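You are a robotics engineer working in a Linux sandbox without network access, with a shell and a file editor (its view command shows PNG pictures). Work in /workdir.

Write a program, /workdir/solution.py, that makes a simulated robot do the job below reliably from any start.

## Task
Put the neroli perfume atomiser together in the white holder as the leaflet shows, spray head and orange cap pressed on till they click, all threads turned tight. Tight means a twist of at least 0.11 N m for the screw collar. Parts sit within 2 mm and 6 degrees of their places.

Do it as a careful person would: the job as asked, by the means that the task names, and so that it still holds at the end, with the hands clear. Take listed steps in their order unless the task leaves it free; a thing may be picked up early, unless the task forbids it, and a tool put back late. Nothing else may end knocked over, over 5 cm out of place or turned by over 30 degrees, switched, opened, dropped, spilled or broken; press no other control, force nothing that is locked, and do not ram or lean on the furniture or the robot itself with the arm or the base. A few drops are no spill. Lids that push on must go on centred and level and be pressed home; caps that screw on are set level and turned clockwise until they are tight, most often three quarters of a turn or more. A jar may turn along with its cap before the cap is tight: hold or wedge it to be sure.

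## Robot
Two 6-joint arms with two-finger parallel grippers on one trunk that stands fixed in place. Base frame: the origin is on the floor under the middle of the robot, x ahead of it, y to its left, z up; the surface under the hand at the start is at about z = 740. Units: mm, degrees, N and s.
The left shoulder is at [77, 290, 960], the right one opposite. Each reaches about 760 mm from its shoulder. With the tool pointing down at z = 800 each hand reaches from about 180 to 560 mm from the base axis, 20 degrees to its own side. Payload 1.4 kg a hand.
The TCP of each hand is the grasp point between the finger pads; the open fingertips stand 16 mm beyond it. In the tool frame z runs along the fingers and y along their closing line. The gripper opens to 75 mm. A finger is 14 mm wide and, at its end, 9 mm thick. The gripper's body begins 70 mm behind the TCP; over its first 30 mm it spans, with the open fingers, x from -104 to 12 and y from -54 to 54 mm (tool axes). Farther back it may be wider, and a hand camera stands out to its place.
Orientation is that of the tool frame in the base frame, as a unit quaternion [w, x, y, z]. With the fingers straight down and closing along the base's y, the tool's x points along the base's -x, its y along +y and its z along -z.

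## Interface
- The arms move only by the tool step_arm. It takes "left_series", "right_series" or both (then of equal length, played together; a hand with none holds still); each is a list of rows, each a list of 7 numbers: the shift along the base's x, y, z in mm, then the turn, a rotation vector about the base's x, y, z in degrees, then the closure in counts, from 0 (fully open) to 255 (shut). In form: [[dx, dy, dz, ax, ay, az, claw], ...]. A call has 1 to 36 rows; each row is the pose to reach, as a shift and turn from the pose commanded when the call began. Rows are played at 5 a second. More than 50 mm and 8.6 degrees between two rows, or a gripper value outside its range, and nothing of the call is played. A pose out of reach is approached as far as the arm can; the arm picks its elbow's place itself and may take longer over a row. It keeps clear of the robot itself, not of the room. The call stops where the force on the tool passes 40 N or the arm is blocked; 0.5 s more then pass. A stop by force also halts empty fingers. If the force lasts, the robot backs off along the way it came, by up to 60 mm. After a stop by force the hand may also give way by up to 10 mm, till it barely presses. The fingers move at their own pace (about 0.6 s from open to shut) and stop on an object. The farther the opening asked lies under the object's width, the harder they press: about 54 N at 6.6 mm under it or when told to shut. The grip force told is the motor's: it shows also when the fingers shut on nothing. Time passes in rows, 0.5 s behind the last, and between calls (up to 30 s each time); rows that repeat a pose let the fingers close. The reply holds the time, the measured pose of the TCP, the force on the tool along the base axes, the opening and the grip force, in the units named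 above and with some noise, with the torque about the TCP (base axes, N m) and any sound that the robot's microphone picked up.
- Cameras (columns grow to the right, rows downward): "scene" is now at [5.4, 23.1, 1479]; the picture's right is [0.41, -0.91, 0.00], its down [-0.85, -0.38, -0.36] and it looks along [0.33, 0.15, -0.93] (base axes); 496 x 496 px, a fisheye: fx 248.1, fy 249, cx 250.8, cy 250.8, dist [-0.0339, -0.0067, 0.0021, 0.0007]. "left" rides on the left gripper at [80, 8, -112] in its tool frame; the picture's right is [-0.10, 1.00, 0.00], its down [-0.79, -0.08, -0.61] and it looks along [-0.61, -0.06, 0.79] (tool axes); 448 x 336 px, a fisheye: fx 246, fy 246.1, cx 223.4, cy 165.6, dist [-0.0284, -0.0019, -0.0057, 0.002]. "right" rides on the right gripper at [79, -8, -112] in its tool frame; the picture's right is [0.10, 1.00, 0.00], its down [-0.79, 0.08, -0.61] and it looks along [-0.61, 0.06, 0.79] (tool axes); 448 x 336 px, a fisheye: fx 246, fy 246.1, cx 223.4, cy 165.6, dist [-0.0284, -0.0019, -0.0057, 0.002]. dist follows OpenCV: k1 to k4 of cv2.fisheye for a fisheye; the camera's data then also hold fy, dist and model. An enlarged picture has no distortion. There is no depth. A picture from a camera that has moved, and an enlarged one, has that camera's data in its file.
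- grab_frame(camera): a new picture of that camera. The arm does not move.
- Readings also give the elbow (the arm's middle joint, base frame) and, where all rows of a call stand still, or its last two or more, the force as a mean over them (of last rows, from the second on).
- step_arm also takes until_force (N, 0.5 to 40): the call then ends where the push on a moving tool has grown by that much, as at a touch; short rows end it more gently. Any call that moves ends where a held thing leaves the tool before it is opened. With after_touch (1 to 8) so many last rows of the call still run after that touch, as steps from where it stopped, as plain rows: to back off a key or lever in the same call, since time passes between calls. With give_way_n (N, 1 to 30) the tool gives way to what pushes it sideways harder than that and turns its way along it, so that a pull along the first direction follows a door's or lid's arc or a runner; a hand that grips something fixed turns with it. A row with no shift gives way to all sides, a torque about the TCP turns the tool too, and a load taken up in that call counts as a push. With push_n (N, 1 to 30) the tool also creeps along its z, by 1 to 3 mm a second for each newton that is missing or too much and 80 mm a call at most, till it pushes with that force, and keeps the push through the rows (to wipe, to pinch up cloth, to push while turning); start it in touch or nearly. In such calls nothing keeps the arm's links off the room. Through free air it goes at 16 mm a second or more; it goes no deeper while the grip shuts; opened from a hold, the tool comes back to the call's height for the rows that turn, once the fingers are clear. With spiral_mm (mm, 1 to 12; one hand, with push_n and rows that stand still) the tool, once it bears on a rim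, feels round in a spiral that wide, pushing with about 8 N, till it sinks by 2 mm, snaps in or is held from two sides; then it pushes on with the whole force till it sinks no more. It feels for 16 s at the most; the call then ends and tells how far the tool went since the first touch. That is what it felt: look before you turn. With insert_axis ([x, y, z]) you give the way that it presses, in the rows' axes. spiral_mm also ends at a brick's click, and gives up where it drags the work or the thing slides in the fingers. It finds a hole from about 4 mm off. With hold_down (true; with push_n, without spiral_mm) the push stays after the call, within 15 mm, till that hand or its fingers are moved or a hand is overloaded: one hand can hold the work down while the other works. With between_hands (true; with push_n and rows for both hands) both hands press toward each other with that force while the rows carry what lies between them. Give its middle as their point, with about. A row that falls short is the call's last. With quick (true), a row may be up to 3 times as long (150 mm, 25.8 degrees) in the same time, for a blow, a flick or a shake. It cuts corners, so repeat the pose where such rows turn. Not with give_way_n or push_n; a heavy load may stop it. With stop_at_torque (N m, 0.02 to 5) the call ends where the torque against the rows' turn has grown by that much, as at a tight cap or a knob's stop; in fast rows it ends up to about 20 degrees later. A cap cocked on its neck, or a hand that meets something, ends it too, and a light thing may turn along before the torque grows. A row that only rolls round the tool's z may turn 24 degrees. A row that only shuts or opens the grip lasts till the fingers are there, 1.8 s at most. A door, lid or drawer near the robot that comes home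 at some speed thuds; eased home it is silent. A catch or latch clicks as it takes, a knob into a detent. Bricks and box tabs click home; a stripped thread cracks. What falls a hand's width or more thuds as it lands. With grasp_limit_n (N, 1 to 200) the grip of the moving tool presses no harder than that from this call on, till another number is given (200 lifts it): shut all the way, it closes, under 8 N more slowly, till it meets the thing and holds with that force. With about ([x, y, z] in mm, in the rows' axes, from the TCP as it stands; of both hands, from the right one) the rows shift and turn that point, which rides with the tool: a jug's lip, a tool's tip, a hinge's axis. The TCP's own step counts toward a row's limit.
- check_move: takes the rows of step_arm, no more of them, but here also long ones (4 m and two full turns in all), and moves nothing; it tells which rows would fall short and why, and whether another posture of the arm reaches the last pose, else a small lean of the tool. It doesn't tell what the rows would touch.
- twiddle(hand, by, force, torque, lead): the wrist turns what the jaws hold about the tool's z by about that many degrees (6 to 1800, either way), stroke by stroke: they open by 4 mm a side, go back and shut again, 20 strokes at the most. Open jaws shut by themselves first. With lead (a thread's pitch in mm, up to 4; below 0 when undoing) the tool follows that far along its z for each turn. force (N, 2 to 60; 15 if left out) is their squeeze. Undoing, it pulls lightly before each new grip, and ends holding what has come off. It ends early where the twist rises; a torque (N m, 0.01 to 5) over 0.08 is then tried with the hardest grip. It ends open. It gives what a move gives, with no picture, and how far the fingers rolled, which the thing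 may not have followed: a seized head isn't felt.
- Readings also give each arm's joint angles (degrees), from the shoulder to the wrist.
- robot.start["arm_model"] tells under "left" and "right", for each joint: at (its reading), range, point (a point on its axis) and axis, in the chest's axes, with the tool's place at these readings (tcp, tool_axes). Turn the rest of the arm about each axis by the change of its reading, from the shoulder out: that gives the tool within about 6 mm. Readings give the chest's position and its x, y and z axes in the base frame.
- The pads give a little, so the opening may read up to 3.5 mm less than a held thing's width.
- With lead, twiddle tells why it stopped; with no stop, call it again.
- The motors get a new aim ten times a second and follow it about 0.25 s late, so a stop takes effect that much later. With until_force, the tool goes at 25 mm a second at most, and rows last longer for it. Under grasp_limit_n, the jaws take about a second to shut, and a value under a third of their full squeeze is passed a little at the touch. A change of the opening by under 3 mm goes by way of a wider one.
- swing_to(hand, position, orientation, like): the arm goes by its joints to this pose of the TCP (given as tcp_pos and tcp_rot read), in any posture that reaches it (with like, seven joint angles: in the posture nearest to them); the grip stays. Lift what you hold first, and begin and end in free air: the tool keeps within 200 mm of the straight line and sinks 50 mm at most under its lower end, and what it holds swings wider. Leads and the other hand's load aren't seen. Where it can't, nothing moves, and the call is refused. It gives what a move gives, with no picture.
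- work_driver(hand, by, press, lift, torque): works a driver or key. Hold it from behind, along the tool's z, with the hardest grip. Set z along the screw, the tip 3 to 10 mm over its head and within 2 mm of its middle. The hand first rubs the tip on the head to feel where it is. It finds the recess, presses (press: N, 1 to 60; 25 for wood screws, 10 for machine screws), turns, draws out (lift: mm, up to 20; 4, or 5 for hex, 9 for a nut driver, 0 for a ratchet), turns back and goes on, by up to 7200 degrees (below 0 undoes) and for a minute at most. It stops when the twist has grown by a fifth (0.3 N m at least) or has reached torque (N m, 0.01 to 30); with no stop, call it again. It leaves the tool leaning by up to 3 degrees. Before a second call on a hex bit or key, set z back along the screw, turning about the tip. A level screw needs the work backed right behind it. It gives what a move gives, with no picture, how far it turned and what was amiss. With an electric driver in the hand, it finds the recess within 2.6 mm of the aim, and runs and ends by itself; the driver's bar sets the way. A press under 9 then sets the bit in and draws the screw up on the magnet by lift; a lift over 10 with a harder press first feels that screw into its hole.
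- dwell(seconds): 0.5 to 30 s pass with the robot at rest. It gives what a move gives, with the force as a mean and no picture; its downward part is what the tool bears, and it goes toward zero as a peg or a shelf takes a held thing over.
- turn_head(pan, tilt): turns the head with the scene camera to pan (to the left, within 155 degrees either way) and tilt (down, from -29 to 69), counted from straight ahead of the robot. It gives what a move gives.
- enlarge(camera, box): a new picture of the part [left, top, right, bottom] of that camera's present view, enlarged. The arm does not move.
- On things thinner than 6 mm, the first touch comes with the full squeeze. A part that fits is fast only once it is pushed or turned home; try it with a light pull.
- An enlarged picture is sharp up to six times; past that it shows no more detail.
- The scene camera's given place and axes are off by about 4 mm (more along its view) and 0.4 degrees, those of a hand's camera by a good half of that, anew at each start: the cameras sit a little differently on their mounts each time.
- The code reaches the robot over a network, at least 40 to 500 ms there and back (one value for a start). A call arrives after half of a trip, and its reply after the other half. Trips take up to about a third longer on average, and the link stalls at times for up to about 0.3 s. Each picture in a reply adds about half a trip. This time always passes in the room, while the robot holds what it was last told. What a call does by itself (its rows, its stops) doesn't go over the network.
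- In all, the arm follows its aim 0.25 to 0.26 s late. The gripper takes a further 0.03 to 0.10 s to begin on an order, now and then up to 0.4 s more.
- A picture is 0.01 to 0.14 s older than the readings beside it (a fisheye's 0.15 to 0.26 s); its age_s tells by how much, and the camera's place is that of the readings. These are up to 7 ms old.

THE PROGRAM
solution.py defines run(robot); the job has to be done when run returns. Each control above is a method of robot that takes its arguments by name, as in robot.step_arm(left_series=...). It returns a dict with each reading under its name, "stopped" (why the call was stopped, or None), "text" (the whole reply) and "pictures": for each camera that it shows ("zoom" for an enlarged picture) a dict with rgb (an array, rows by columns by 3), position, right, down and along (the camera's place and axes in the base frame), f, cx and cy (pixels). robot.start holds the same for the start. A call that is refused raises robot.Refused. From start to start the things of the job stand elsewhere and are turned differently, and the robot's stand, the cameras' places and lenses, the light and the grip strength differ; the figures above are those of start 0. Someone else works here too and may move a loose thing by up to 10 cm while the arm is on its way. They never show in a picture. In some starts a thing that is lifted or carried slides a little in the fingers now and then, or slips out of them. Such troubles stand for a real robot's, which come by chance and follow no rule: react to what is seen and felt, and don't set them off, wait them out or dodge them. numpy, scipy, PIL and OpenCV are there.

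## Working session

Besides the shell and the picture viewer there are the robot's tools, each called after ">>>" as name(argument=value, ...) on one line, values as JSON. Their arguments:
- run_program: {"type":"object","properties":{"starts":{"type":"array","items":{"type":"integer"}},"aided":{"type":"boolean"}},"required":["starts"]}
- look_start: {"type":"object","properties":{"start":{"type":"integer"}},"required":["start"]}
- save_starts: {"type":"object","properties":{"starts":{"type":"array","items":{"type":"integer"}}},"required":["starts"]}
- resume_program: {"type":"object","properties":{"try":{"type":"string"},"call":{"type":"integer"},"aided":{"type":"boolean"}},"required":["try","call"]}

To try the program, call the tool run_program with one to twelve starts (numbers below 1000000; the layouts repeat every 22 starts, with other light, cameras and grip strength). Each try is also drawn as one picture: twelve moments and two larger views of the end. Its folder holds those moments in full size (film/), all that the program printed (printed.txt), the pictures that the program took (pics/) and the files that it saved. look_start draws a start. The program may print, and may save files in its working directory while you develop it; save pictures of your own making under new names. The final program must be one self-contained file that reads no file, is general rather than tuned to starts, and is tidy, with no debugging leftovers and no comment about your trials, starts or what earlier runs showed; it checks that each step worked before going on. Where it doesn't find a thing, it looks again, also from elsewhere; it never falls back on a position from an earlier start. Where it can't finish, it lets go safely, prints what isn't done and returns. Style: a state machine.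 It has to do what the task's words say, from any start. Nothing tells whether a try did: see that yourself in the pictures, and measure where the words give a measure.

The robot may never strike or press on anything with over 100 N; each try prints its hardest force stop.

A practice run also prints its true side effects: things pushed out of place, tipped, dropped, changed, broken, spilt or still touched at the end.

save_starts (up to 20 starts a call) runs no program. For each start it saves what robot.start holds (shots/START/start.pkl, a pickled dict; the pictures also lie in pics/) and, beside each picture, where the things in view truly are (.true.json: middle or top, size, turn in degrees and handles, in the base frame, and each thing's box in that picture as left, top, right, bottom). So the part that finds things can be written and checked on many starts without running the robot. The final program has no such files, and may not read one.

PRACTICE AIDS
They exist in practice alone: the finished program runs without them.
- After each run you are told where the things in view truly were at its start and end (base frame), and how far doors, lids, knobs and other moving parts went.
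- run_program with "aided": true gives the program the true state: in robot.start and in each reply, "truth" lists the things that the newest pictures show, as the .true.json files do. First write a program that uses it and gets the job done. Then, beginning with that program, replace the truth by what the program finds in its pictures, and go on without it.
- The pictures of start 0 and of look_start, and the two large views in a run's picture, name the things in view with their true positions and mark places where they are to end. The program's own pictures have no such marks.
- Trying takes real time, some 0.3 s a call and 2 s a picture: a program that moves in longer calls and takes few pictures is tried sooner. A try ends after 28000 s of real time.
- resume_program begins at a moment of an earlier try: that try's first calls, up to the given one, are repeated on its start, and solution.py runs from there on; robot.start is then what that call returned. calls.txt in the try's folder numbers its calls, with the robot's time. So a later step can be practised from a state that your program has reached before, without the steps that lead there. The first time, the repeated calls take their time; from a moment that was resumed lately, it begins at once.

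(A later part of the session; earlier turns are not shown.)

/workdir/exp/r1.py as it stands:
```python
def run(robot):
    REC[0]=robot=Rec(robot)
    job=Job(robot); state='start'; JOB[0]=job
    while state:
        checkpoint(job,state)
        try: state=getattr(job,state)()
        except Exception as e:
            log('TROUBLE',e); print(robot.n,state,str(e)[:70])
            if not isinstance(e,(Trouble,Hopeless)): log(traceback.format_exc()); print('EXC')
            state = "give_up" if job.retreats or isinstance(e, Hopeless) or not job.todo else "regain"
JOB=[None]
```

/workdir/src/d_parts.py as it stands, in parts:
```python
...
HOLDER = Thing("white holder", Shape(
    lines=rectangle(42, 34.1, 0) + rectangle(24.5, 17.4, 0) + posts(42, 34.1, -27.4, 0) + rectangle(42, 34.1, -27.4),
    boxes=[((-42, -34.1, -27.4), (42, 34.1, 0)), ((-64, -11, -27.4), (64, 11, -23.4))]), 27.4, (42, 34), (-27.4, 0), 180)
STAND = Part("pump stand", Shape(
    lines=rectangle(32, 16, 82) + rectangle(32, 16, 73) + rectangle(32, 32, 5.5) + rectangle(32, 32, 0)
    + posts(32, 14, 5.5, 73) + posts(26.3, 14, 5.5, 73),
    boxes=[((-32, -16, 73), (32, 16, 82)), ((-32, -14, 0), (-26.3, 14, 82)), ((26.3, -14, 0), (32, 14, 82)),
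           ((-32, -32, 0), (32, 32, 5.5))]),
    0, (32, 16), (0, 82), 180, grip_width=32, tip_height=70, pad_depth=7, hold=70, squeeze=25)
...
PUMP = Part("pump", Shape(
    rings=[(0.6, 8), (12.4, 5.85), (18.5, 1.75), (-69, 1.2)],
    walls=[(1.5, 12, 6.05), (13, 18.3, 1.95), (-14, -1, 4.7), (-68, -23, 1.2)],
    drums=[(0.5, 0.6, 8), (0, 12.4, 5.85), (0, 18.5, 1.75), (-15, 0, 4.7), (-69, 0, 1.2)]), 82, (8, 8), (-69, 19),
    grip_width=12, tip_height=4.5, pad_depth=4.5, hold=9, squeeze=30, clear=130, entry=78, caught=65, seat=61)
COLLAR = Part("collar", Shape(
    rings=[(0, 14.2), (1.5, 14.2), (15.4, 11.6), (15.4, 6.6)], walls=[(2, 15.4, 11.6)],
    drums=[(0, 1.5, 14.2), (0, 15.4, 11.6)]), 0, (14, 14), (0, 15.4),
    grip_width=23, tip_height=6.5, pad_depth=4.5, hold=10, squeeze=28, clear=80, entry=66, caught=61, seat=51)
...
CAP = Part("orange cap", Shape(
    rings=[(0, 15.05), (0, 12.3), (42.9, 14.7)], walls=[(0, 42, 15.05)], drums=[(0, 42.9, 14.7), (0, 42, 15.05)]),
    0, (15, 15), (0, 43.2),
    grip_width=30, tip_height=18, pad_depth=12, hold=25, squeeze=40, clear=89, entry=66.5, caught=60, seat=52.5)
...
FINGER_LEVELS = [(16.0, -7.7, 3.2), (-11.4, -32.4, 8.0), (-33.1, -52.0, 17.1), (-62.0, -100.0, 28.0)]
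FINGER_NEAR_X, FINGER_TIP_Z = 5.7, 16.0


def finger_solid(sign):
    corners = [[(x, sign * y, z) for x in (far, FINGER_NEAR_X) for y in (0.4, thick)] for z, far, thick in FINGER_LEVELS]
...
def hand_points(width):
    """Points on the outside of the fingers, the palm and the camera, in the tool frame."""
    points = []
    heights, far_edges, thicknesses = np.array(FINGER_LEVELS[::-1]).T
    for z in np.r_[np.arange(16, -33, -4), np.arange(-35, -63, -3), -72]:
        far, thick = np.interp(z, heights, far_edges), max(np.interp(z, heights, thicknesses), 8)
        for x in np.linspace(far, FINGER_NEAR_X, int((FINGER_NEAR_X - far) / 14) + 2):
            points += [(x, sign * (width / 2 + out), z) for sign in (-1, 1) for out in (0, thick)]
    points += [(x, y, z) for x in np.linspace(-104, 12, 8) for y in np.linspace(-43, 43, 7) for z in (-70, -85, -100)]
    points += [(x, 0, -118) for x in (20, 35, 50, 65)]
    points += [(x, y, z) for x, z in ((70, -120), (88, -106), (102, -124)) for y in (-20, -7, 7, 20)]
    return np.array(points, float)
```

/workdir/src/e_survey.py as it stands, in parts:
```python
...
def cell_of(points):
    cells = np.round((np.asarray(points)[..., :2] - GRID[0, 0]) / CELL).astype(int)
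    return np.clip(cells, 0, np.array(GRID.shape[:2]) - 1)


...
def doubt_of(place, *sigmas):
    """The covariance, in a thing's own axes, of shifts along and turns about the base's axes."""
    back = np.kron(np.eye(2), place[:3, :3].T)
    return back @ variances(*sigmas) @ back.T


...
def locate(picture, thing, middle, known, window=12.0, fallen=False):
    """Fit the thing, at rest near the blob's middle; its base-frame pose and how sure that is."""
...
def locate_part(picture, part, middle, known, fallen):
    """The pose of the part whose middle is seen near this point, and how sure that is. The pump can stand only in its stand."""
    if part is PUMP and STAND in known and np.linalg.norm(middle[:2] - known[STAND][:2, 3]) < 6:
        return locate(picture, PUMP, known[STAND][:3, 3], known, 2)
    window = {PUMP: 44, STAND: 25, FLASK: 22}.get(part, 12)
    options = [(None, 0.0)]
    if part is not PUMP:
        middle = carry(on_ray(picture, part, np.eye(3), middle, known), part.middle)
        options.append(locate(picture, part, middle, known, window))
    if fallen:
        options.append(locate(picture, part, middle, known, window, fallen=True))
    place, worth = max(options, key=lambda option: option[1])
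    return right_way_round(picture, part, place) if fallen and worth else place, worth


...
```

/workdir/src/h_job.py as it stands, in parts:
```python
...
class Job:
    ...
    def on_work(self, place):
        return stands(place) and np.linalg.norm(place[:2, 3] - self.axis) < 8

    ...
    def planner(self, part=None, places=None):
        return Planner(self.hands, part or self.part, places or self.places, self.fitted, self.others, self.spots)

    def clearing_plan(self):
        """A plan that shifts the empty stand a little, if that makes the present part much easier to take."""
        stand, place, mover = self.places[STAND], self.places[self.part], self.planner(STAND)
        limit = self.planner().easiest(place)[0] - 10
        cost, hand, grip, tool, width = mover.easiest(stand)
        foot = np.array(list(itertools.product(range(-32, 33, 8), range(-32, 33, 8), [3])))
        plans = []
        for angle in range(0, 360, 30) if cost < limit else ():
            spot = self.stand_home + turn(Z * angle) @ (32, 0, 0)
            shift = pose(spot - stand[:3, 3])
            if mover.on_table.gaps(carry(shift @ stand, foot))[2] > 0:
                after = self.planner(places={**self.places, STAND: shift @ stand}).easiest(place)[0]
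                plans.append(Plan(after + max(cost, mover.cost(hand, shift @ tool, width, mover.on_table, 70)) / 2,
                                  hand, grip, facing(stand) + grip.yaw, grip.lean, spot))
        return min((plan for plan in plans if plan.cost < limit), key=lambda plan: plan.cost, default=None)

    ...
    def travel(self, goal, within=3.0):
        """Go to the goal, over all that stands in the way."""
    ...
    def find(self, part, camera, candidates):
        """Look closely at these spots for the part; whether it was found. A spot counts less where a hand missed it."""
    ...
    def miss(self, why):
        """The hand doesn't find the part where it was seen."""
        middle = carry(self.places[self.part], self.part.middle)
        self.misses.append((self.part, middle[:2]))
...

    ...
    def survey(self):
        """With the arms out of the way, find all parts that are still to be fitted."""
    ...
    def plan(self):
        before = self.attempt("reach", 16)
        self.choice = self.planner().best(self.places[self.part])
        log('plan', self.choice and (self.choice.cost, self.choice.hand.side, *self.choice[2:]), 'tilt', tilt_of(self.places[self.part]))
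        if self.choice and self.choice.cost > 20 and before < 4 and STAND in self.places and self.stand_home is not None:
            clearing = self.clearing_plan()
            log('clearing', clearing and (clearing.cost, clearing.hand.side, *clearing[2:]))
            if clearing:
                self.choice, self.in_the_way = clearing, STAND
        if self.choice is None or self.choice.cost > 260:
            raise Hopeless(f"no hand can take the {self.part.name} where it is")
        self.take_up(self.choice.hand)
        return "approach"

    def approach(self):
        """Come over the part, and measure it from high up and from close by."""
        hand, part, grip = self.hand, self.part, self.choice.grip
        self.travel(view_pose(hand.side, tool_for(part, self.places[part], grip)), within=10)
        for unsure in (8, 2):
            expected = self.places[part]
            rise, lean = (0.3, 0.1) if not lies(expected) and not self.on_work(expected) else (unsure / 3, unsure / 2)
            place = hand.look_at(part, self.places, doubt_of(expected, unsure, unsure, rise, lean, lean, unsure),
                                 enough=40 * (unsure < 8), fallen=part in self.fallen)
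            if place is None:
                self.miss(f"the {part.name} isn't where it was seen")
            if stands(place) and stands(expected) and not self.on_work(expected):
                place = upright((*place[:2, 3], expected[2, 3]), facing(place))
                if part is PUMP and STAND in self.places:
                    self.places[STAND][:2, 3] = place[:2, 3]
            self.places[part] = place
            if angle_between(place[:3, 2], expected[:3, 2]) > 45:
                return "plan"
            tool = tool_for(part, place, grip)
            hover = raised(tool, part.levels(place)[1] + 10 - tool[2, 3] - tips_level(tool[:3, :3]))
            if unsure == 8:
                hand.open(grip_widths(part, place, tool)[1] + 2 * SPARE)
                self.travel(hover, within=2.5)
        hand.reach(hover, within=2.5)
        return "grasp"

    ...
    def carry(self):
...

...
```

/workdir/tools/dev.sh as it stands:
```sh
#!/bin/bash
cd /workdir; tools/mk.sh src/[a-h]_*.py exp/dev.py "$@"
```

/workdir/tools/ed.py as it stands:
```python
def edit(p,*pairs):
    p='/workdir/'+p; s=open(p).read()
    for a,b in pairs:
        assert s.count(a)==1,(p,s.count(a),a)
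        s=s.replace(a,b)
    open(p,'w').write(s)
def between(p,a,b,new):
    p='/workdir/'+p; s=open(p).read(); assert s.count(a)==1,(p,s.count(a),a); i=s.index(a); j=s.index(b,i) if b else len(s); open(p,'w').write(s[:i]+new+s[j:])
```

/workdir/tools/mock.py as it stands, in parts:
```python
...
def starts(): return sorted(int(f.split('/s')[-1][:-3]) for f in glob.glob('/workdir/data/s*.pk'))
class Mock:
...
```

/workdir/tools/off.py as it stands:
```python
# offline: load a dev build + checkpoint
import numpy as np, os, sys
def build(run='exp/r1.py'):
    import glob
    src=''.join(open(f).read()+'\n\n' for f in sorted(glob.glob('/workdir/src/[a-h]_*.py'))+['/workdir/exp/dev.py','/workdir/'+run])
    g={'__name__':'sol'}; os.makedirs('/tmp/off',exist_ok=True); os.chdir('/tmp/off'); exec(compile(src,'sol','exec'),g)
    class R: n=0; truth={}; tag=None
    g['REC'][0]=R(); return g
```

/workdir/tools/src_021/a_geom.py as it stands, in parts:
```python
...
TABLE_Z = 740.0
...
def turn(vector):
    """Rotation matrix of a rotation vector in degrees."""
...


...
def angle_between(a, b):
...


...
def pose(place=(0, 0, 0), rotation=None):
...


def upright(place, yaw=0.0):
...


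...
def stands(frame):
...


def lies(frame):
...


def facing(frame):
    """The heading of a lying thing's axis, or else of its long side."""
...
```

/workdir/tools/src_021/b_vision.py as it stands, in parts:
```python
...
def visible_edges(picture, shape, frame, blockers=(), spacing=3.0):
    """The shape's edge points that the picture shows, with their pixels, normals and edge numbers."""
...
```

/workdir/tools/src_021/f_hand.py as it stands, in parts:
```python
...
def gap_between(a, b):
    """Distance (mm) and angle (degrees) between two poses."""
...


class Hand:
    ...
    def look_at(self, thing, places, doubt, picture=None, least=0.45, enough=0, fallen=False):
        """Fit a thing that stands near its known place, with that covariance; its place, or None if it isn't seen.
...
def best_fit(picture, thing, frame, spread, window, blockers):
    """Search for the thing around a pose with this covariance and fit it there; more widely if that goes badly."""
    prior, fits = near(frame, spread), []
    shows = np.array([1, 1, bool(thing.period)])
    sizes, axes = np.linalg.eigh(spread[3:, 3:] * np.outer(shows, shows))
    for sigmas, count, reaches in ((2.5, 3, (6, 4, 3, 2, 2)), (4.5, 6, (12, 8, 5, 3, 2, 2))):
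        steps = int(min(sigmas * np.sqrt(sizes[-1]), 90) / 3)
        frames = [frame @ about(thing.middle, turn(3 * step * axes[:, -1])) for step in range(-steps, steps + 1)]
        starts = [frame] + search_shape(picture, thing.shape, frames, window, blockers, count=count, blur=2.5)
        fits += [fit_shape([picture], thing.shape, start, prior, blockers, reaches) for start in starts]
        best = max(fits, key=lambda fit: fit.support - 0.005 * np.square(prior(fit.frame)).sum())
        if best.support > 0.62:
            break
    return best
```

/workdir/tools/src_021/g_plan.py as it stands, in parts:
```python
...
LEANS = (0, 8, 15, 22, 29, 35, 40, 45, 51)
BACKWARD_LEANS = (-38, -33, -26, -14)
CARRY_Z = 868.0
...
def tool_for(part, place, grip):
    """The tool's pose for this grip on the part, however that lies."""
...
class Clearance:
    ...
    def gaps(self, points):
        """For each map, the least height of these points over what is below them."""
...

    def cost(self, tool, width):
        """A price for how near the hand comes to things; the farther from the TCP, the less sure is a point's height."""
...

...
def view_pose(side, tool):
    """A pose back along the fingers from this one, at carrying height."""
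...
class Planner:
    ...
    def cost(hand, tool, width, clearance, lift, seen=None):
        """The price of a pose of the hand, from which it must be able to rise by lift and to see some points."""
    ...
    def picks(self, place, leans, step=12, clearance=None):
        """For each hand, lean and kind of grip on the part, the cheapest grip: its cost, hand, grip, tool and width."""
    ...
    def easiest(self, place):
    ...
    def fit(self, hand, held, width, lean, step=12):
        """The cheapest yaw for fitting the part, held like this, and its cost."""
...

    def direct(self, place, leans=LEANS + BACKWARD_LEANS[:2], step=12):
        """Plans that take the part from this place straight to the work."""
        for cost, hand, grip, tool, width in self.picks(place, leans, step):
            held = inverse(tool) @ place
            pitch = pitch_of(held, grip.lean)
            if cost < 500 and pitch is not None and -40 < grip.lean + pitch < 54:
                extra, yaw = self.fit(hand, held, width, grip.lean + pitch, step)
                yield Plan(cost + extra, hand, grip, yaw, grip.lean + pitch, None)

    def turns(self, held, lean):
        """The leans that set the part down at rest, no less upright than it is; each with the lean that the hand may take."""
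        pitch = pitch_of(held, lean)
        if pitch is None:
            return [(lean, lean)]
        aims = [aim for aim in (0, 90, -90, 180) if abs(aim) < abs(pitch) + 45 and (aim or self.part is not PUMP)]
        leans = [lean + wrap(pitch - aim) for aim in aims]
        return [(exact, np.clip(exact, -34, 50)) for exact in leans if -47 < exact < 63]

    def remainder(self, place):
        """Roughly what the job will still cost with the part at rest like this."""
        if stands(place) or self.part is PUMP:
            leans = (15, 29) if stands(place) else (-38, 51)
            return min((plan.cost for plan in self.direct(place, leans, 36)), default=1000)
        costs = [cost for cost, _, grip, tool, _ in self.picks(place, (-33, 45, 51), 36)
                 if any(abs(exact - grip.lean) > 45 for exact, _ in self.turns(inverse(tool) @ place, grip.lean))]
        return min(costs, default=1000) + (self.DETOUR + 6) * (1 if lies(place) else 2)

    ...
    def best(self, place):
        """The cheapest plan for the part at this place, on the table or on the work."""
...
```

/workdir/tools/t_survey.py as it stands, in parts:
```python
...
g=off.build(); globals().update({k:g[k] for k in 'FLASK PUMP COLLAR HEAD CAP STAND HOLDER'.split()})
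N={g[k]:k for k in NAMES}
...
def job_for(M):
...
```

```bash
cd /workdir
cat > /tmp/e2.py <<'EOF'
from ed import *
edit('src/d_parts.py',
('''FINGER_NEAR_X, FINGER_TIP_Z = 5.7, 16.0
''','''FINGER_NEAR_X, FINGER_TIP_Z = 5.7, 16.0
# How far a finger's far edge may touch things, by levels: z and x.
FINGER_REACH = [(-60.0, -104.0), (-45.0, -90.0), (-17.0, -60.0), (3.5, -34.0), (16.0, -7.7)]
'''),
('''    heights, far_edges, thicknesses = np.array(FINGER_LEVELS[::-1]).T
    for z in np.r_[np.arange(16, -33, -4), np.arange(-35, -63, -3), -72]:
        far, thick = np.interp(z, heights, far_edges), max(np.interp(z, heights, thicknesses), 8)
''','''    heights, _, thicknesses = np.array(FINGER_LEVELS[::-1]).T
    for z in np.r_[np.arange(16, 4, -2.5), np.arange(3.5, -63, -4), -72]:
        far, thick = np.interp(z, *np.array(FINGER_REACH).T), max(np.interp(z, heights, thicknesses), 8)
'''))
edit('src/g_plan.py',
('BACKWARD_LEANS = (-38, -33, -26, -14)','BACKWARD_LEANS = (-33, -26, -14)'),
('leans=LEANS + BACKWARD_LEANS[:2], step=12','leans=LEANS, step=12'),
('if -47 < exact < 63]','if -47 < exact < 66]'),
('else (-38, 51)','else (51,)'),
('self.picks(place, (-33, 45, 51), 36)','self.picks(place, (-26, 45, 51), 36)'))
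edit('src/e_survey.py',
('''        options.append(locate(picture, part, middle, known, window, fallen=True))
''','''        place, worth = locate(picture, part, middle, known, window, fallen=True)
        options.append((place, 0.93 * worth))
'''))
edit('src/f_hand.py',
('''        best = max(fits, key=lambda fit: fit.support - 0.005 * np.square(prior(fit.frame)).sum())
''','''        best = max(fits, key=lambda fit: fit.support * min(1, fit.count / usual) ** 0.5 - 0.005 * np.square(prior(fit.frame)).sum())
'''),
('''    shows = np.array([1, 1, bool(thing.period)])
''','''    usual = 0.9 * len(visible_edges(picture, thing.shape, frame, blockers)[0]) + 1
    shows = np.array([1, 1, bool(thing.period)])
'''))
between('src/h_job.py','    def approach(self):','            tool = tool_for(part, place, grip)\n','''    def approach(self):
        """Come over the part, and measure it from high up and from close by."""
        hand, part, grip, planned = self.hand, self.part, self.choice.grip, self.places[self.part]
        self.travel(view_pose(hand.side, tool_for(part, planned, grip)), within=10)
        fallen = part in self.fallen and not self.on_work(planned)
        if fallen and not (part is PUMP and stands(planned)):
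            self.find(part, hand, [(carry(planned, part.middle), 1.0)])
        for unsure in (8, 2):
            expected = self.places[part]
            level = not lies(expected) and not self.on_work(expected)
            rise, lean = (0.3, 0.1) if level else (unsure / 3, unsure / 2)
            place = hand.look_at(part, self.places, doubt_of(expected, unsure, unsure, rise, lean, lean, unsure),
                                 enough=40 * (unsure < 8), fallen=fallen)
            if place is None:
                self.miss(f"the {part.name} isn't where it was seen")
            if level and stands(place) and stands(expected):
                place = upright((*place[:2, 3], expected[2, 3]), facing(place))
                if part is PUMP and STAND in self.places:
                    self.places[STAND][:2, 3] = place[:2, 3]
            self.places[part] = place
            if angle_between(place[:3, 2], planned[:3, 2]) > 30 or np.linalg.norm((place - planned)[:2, 3]) > 25:
                return "plan"
''')
EOF
tools/py /tmp/e2.py; sed -n '/def approach/,/def grasp/p' src/h_job.py
```

```text
    def approach(self):
        """Come over the part, and measure it from high up and from close by."""
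        hand, part, grip, planned = self.hand, self.part, self.choice.grip, self.places[self.part]
        self.travel(view_pose(hand.side, tool_for(part, planned, grip)), within=10)
        fallen = part in self.fallen and not self.on_work(planned)
        if fallen and not (part is PUMP and stands(planned)):
            self.find(part, hand, [(carry(planned, part.middle), 1.0)])
        for unsure in (8, 2):
            expected = self.places[part]
            level = not lies(expected) and not self.on_work(expected)
            rise, lean = (0.3, 0.1) if level else (unsure / 3, unsure / 2)
            place = hand.look_at(part, self.places, doubt_of(expected, unsure, unsure, rise, lean, lean, unsure),
                                 enough=40 * (unsure < 8), fallen=fallen)
            if place is None:
                self.miss(f"the {part.name} isn't where it was seen")
            if level and stands(place) and stands(expected):
                place = upright((*place[:2, 3], expected[2, 3]), facing(place))
                if part is PUMP and STAND in self.places:
                    self.places[STAND][:2, 3] = place[:2, 3]
            self.places[part] = place
            if angle_between(place[:3, 2], planned[:3, 2]) > 30 or np.linalg.norm((place - planned)[:2, 3]) > 25:
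                return "plan"
            tool = tool_for(part, place, grip)
            hover = raised(tool, part.levels(place)[1] + 10 - tool[2, 3] - tips_level(tool[:3, :3]))
            if unsure == 8:
                hand.open(grip_widths(part, place, tool)[1] + 2 * SPARE)
                self.travel(hover, within=2.5)
        hand.reach(hover, within=2.5)
        return "grasp"

    def grasp(self):
```

```bash
cd /workdir && cat > /tmp/e2.py <<'EOF'
from ed import *
edit('src/h_job.py',
('''            if angle_between(place[:3, 2], planned[:3, 2]) > 30 or np.linalg.norm((place - planned)[:2, 3]) > 25:
                return "plan"
            tool = tool_for(part, place, grip)
''','''            tool = tool_for(part, place, grip)
            if max(angle_between(place[:3, 2], planned[:3, 2]), *gap_between(tool, tool_for(part, planned, grip))) > 25:
                return "plan"
'''),
("self.choice.cost > 20 and before < 4","self.choice.cost > 14 and before < 4"),
("limit = self.planner().easiest(place)[0] - 10","limit = self.planner().easiest(place)[0] - 8"))
EOF
tools/py /tmp/e2.py; cat > tools/t_plan.py <<'EOF'
from t_survey import *
import sys
Hand=g['Hand']
class H:
    def __init__(h,side,r): h.side,h.reading,h.shunned=side,r,[]; h.mount=g['pose']((79.5,8*g['SIDES'][side],-112.7))
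sel=starts()[int(sys.argv[1])::2]
for n in sel:
    M=Mock(g,n); M.hands=[H(h.side,h.reading) for h in M.hands]; J=job_for(M); J.survey(); out=[]; t=time.time()
    for p in list(J.todo):
        c=J.planner().best(J.places[p]); s=f'{N[p][:2]} {c.hand.side[0]}{c.grip.lean} c{c.cost:.0f}'+(' D' if c.spot is not None else '')
        if c.cost>14 and PUMP in J.fitted:
            J.stand_home=J.places[STAND][:3,3].copy(); k=J.clearing_plan(); s+=f' [clear {k and round(k.cost)}]'
        out.append(s); J.places[p]=g['raised'](J.places[HOLDER],p.seat); J.todo.pop(0)
    print(n%22,' | '.join(out),f'{time.time()-t:.0f}s',flush=True)
EOF
(tools/py tools/t_plan.py 0 > /tmp/o1.txt 2>&1 &  tools/py tools/t_plan.py 1 > /tmp/o2.txt 2>&1; wait); cat /tmp/o1.txt /tmp/o2.txt
```

```text
12 FL r51 c15 D | PU l35 c3 | CO r29 c3 | HE l29 c11 | CA l22 c20 [clear None] 15s
2 FL r22 c5 | PU r35 c4 | CO r51 c44 D [clear 8] | HE r22 c3 | CA r22 c2 11s
6 FL r22 c3 | PU r29 c3 | CO r15 c2 | HE r15 c2 | CA r15 c2 2s
13 FL r15 c2 | PU r29 c3 | CO r22 c2 | HE r15 c2 | CA r35 c4 2s
15 FL r35 c12 | PU l35 c3 | CO r22 c2 | HE r22 c2 | CA r35 c5 2s
17 FL r35 c5 | PU l29 c3 | CO l40 c23 [clear None] | HE l29 c42 [clear 7] | CA r35 c5 25s
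0 FL l35 c5 | PU l29 c3 | CO l35 c8 | HE r29 c3 | CA r29 c3 3s
3 FL r15 c4 | PU r29 c3 | CO r15 c3 | HE r22 c3 | CA r22 c4 3s
10 FL r15 c3 | PU r22 c2 | CO r0 c13 | HE r15 c2 | CA r40 c7 9s
14 FL r22 c7 | PU r22 c2 | CO r15 c2 | HE r8 c12 | CA r22 c2 3s
16 FL r15 c3 | PU r22 c2 | CO r15 c2 | HE r15 c2 | CA r0 c7 2s
19 FL r15 c6 | PU r35 c4 | CO r15 c2 | HE r51 c24 D [clear None] | CA r22 c2 14s
```

```bash
cd /workdir && cat tools/hm.py | head -30; cat > /tmp/t3.py <<'EOF'
from t_survey import *
import itertools
class H:
    def __init__(h,side,r): h.side,h.reading,h.shunned=side,r,[]; h.mount=g['pose']((79.5,8*g['SIDES'][side],-112.7))
globals().update({k:g[k] for k in 'turn Z pose carry hand_points TABLE_Z raised cell_of'.split()})
ims=[]
for n,part in((34,CAP),(61,COLLAR)):
    M=Mock(g,n); M.hands=[H(h.side,h.reading) for h in M.hands]; J=job_for(M); J.survey()
    while J.todo[0] is not part:
        p=J.todo.pop(0); J.places[p]=g['raised'](J.places[HOLDER],p.seat)
    P=J.planner(); place=J.places[part]
    print({t.name:(v[:2,3].round(),round(g['facing'](v))) for t,v in J.places.items()})
    for c,h,gr,tool,w in sorted(P.picks(place,g['LEANS'],6),key=lambda o:o[0])[:5]: print(round(c,1),h.side,gr,P.on_table.gaps(carry(tool,hand_points(round(w+14)))).round())
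    stand=J.places[STAND]; mover=J.planner(STAND); cost,hand,grip,tool,width=mover.easiest(stand); print('stand',cost,hand.side,grip)
    foot=np.array(list(itertools.product(range(-32,33,8),range(-32,33,8),[3])))
    for a in range(0,360,30):
        shift=pose(turn(Z*a)@(32,0,0)); print(a,mover.on_table.gaps(carry(shift@stand,foot)).round(),round(J.planner(places={**J.places,STAND:shift@stand}).easiest(place)[0],1),round(mover.cost(hand,shift@tool,width,mover.on_table,70),1))
    m=np.clip((P.on_table.maps[0]-740)*1.5,0,255).astype(np.uint8); m2=np.clip((J.others-740)*1.5,0,255).astype(np.uint8); c=cell_of(place[:3,3])
    im=np.dstack([m2,m,m]); cv2.circle(im,(int(c[1]),int(c[0])),7,(0,0,255),1); im=np.pad(im,((120,120),(120,120),(0,0)))[c[0]:c[0]+240,c[1]:c[1]+240][::-1,::-1]; ims.append(cv2.resize(im,None,fx=2.5,fy=2.5,interpolation=0))
cv2.imwrite('/tmp/a.png',np.hstack(ims))
EOF
tools/py /tmp/t3.py
```

```text
import sys; sys.path[:0]=['/workdir','/workdir/tools']
import cv2, numpy as np
def hmap(G,job,box,tools=(),sc=4,width=30,name='/tmp/h.png'):
    c=job.clearance(); H=G['Clearance'](job.others,job.places)
    h=job.others.copy()
    for thing,place in job.places.items():
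        for block in G['blocks_of'](thing):
            p=G['carry'](place,block); m=cv2.fillConvexPoly(np.zeros(h.shape,np.uint8),cv2.convexHull(G['cell_of'](p)[:,::-1].astype(np.int32)),1); h=np.maximum(h,m*np.float32(p[:,2].max()))
    im=cv2.applyColorMap(np.clip((h-740)*2,0,255).astype(np.uint8),cv2.COLORMAP_JET)
    im=cv2.resize(im,None,fx=sc,fy=sc,interpolation=cv2.INTER_NEAREST)
    px=lambda p:(int((p[1]+820)/2*sc),int((p[0]-140)/2*sc))
    for t in tools:
        for p in G['carry'](t,G['hand_points'](width)):
            col=cv2.applyColorMap(np.uint8([[np.clip((p[2]-740)*2,0,255)]]),cv2.COLORMAP_JET)[0,0]
            cv2.circle(im,px(p),3,(255,255,255),-1); cv2.circle(im,px(p),2,tuple(int(v) for v in col),-1)
    x0,x1,y0,y1=box; a=px((x0,y0)); b=px((x1,y1))
    im=im[a[1]:b[1],a[0]:b[0]][::-1,::-1].copy()
    cv2.imwrite(name,im); return im
{'white holder': (array([481.,  26.]), 90), 'pump stand': (array([568., 163.]), 87), 'flask': (array([481.,  26.]), 90), 'pump': (array([481.,  26.]), 90), 'collar': (array([481.,  26.]), 90), 'spray head': (array([481.,  26.]), 90), 'orange cap': (array([559.,  92.]), 0)}
15.9 right Grip(yaw=84, lean=51, shallow=False) [ 18.  18.  18. -25. -50.]
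20.0 left Grip(yaw=282, lean=22, shallow=False) [ 13.  13.   7.  -8. -38.]
34.6 left Grip(yaw=270, lean=29, shallow=False) [  8.   8. -38. -38. -47.]
42.1 right Grip(yaw=60, lean=45, shallow=False) [  7.  -1. -33. -44. -56.]
139.6 left Grip(yaw=336, lean=40, shallow=False) [-33. -36. -42. -64. -64.]
stand 1.6856197834316708 left Grip(yaw=270, lean=40, shallow=False)
0 [  3.   3.   3.   3. -15.] 5.6 5.7
30 [ -9. -15. -15. -15. -87.] 1.6 39.7
60 [ -15.  -15.  -33.  -93. -129.] 1.6 39.6
90 [  -9.  -27.  -33. -129. -129.] 1.6 39.6
120 [ -15.  -15.  -15.  -33. -129.] 1.7 39.7
150 [  3.   3. -15. -15. -27.] 2.3 5.7
180 [  3.   3.   3.   3. -15.] 11.2 1.0
210 [  3.   3.   3. -40. -40.] 16.7 1.0
240 [-40. -40. -40. -40. -40.] 49.8 1.0
270 [-40. -40. -40. -40. -40.] 44.7 1.0
300 [-40. -40. -40. -40. -40.] 139.6 1.0
330 [  3.   3.   3. -40. -40.] 20.1 1.0
{'white holder': (array([511.,  27.]), 90), 'pump stand': (array([532., 173.]), 111), 'flask': (array([511.,  27.]), 90), 'pump': (array([511.,  27.]), 90), 'collar': (array([463.,  60.]), 0), 'spray head': (array([564., 243.]), 0), 'orange cap': (array([581., -49.]), 0)}
17.6 left Grip(yaw=336, lean=51, shallow=False) [  6.   6. -12. -21. -21.]
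17.7 left Grip(yaw=342, lean=40, shallow=False) [  6.   6. -12. -22. -57.]
17.7 left Grip(yaw=342, lean=45, shallow=False) [  6.   6. -11. -21. -50.]
18.8 right Grip(yaw=348, lean=40, shallow=False) [  6.   4.  -7. -34. -63.]
18.8 right Grip(yaw=354, lean=51, shallow=False) [  6.   6. -10. -12. -60.]
stand 1.4088385331019784 left Grip(yaw=270, lean=29, shallow=False)
0 [3. 3. 3. 3. 3.] 17.6 2.5
30 [  3.   3.   3. -11. -11.] 17.6 2.2
60 [-11. -11. -11. -11. -11.] 17.6 1.3
90 [  3.   3.   3. -11. -11.] 17.6 1.3
120 [3. 3. 3. 3. 3.] 17.6 1.3
150 [3. 3. 3. 3. 3.] 17.6 1.3
180 [3. 3. 3. 3. 3.] 17.6 1.4
210 [3. 3. 3. 3. 3.] 17.6 1.4
240 [ 3.  3.  3.  3. -3.] 17.6 1.4
270 [ 3.  3.  3. -3. -3.] 17.6 1.5
300 [ 3.  3.  3.  3. -3.] 17.6 1.7
330 [3. 3. 3. 3. 3.] 17.6 1.9
```

View /tmp/a.png

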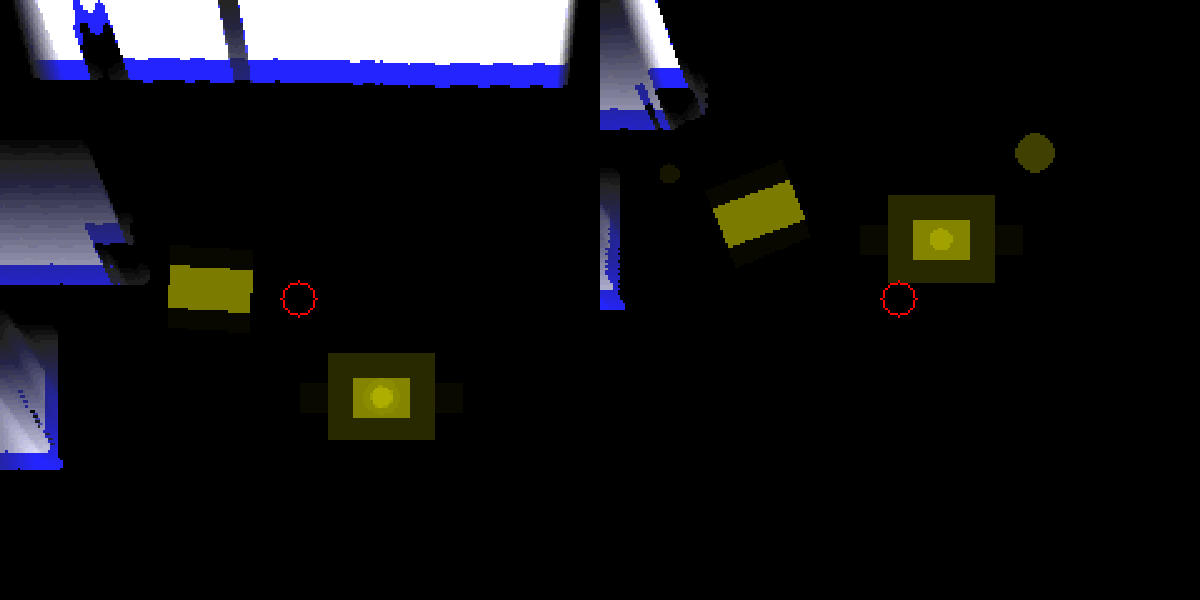

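```bash
cd /workdir && sed -i 's/easiest(place)\[0\] - 8/easiest(place)[0] - 5/' src/h_job.py && tools/dev.sh exp/r1.py && cp -r src tools/src_023
```

```text
(no output)
```

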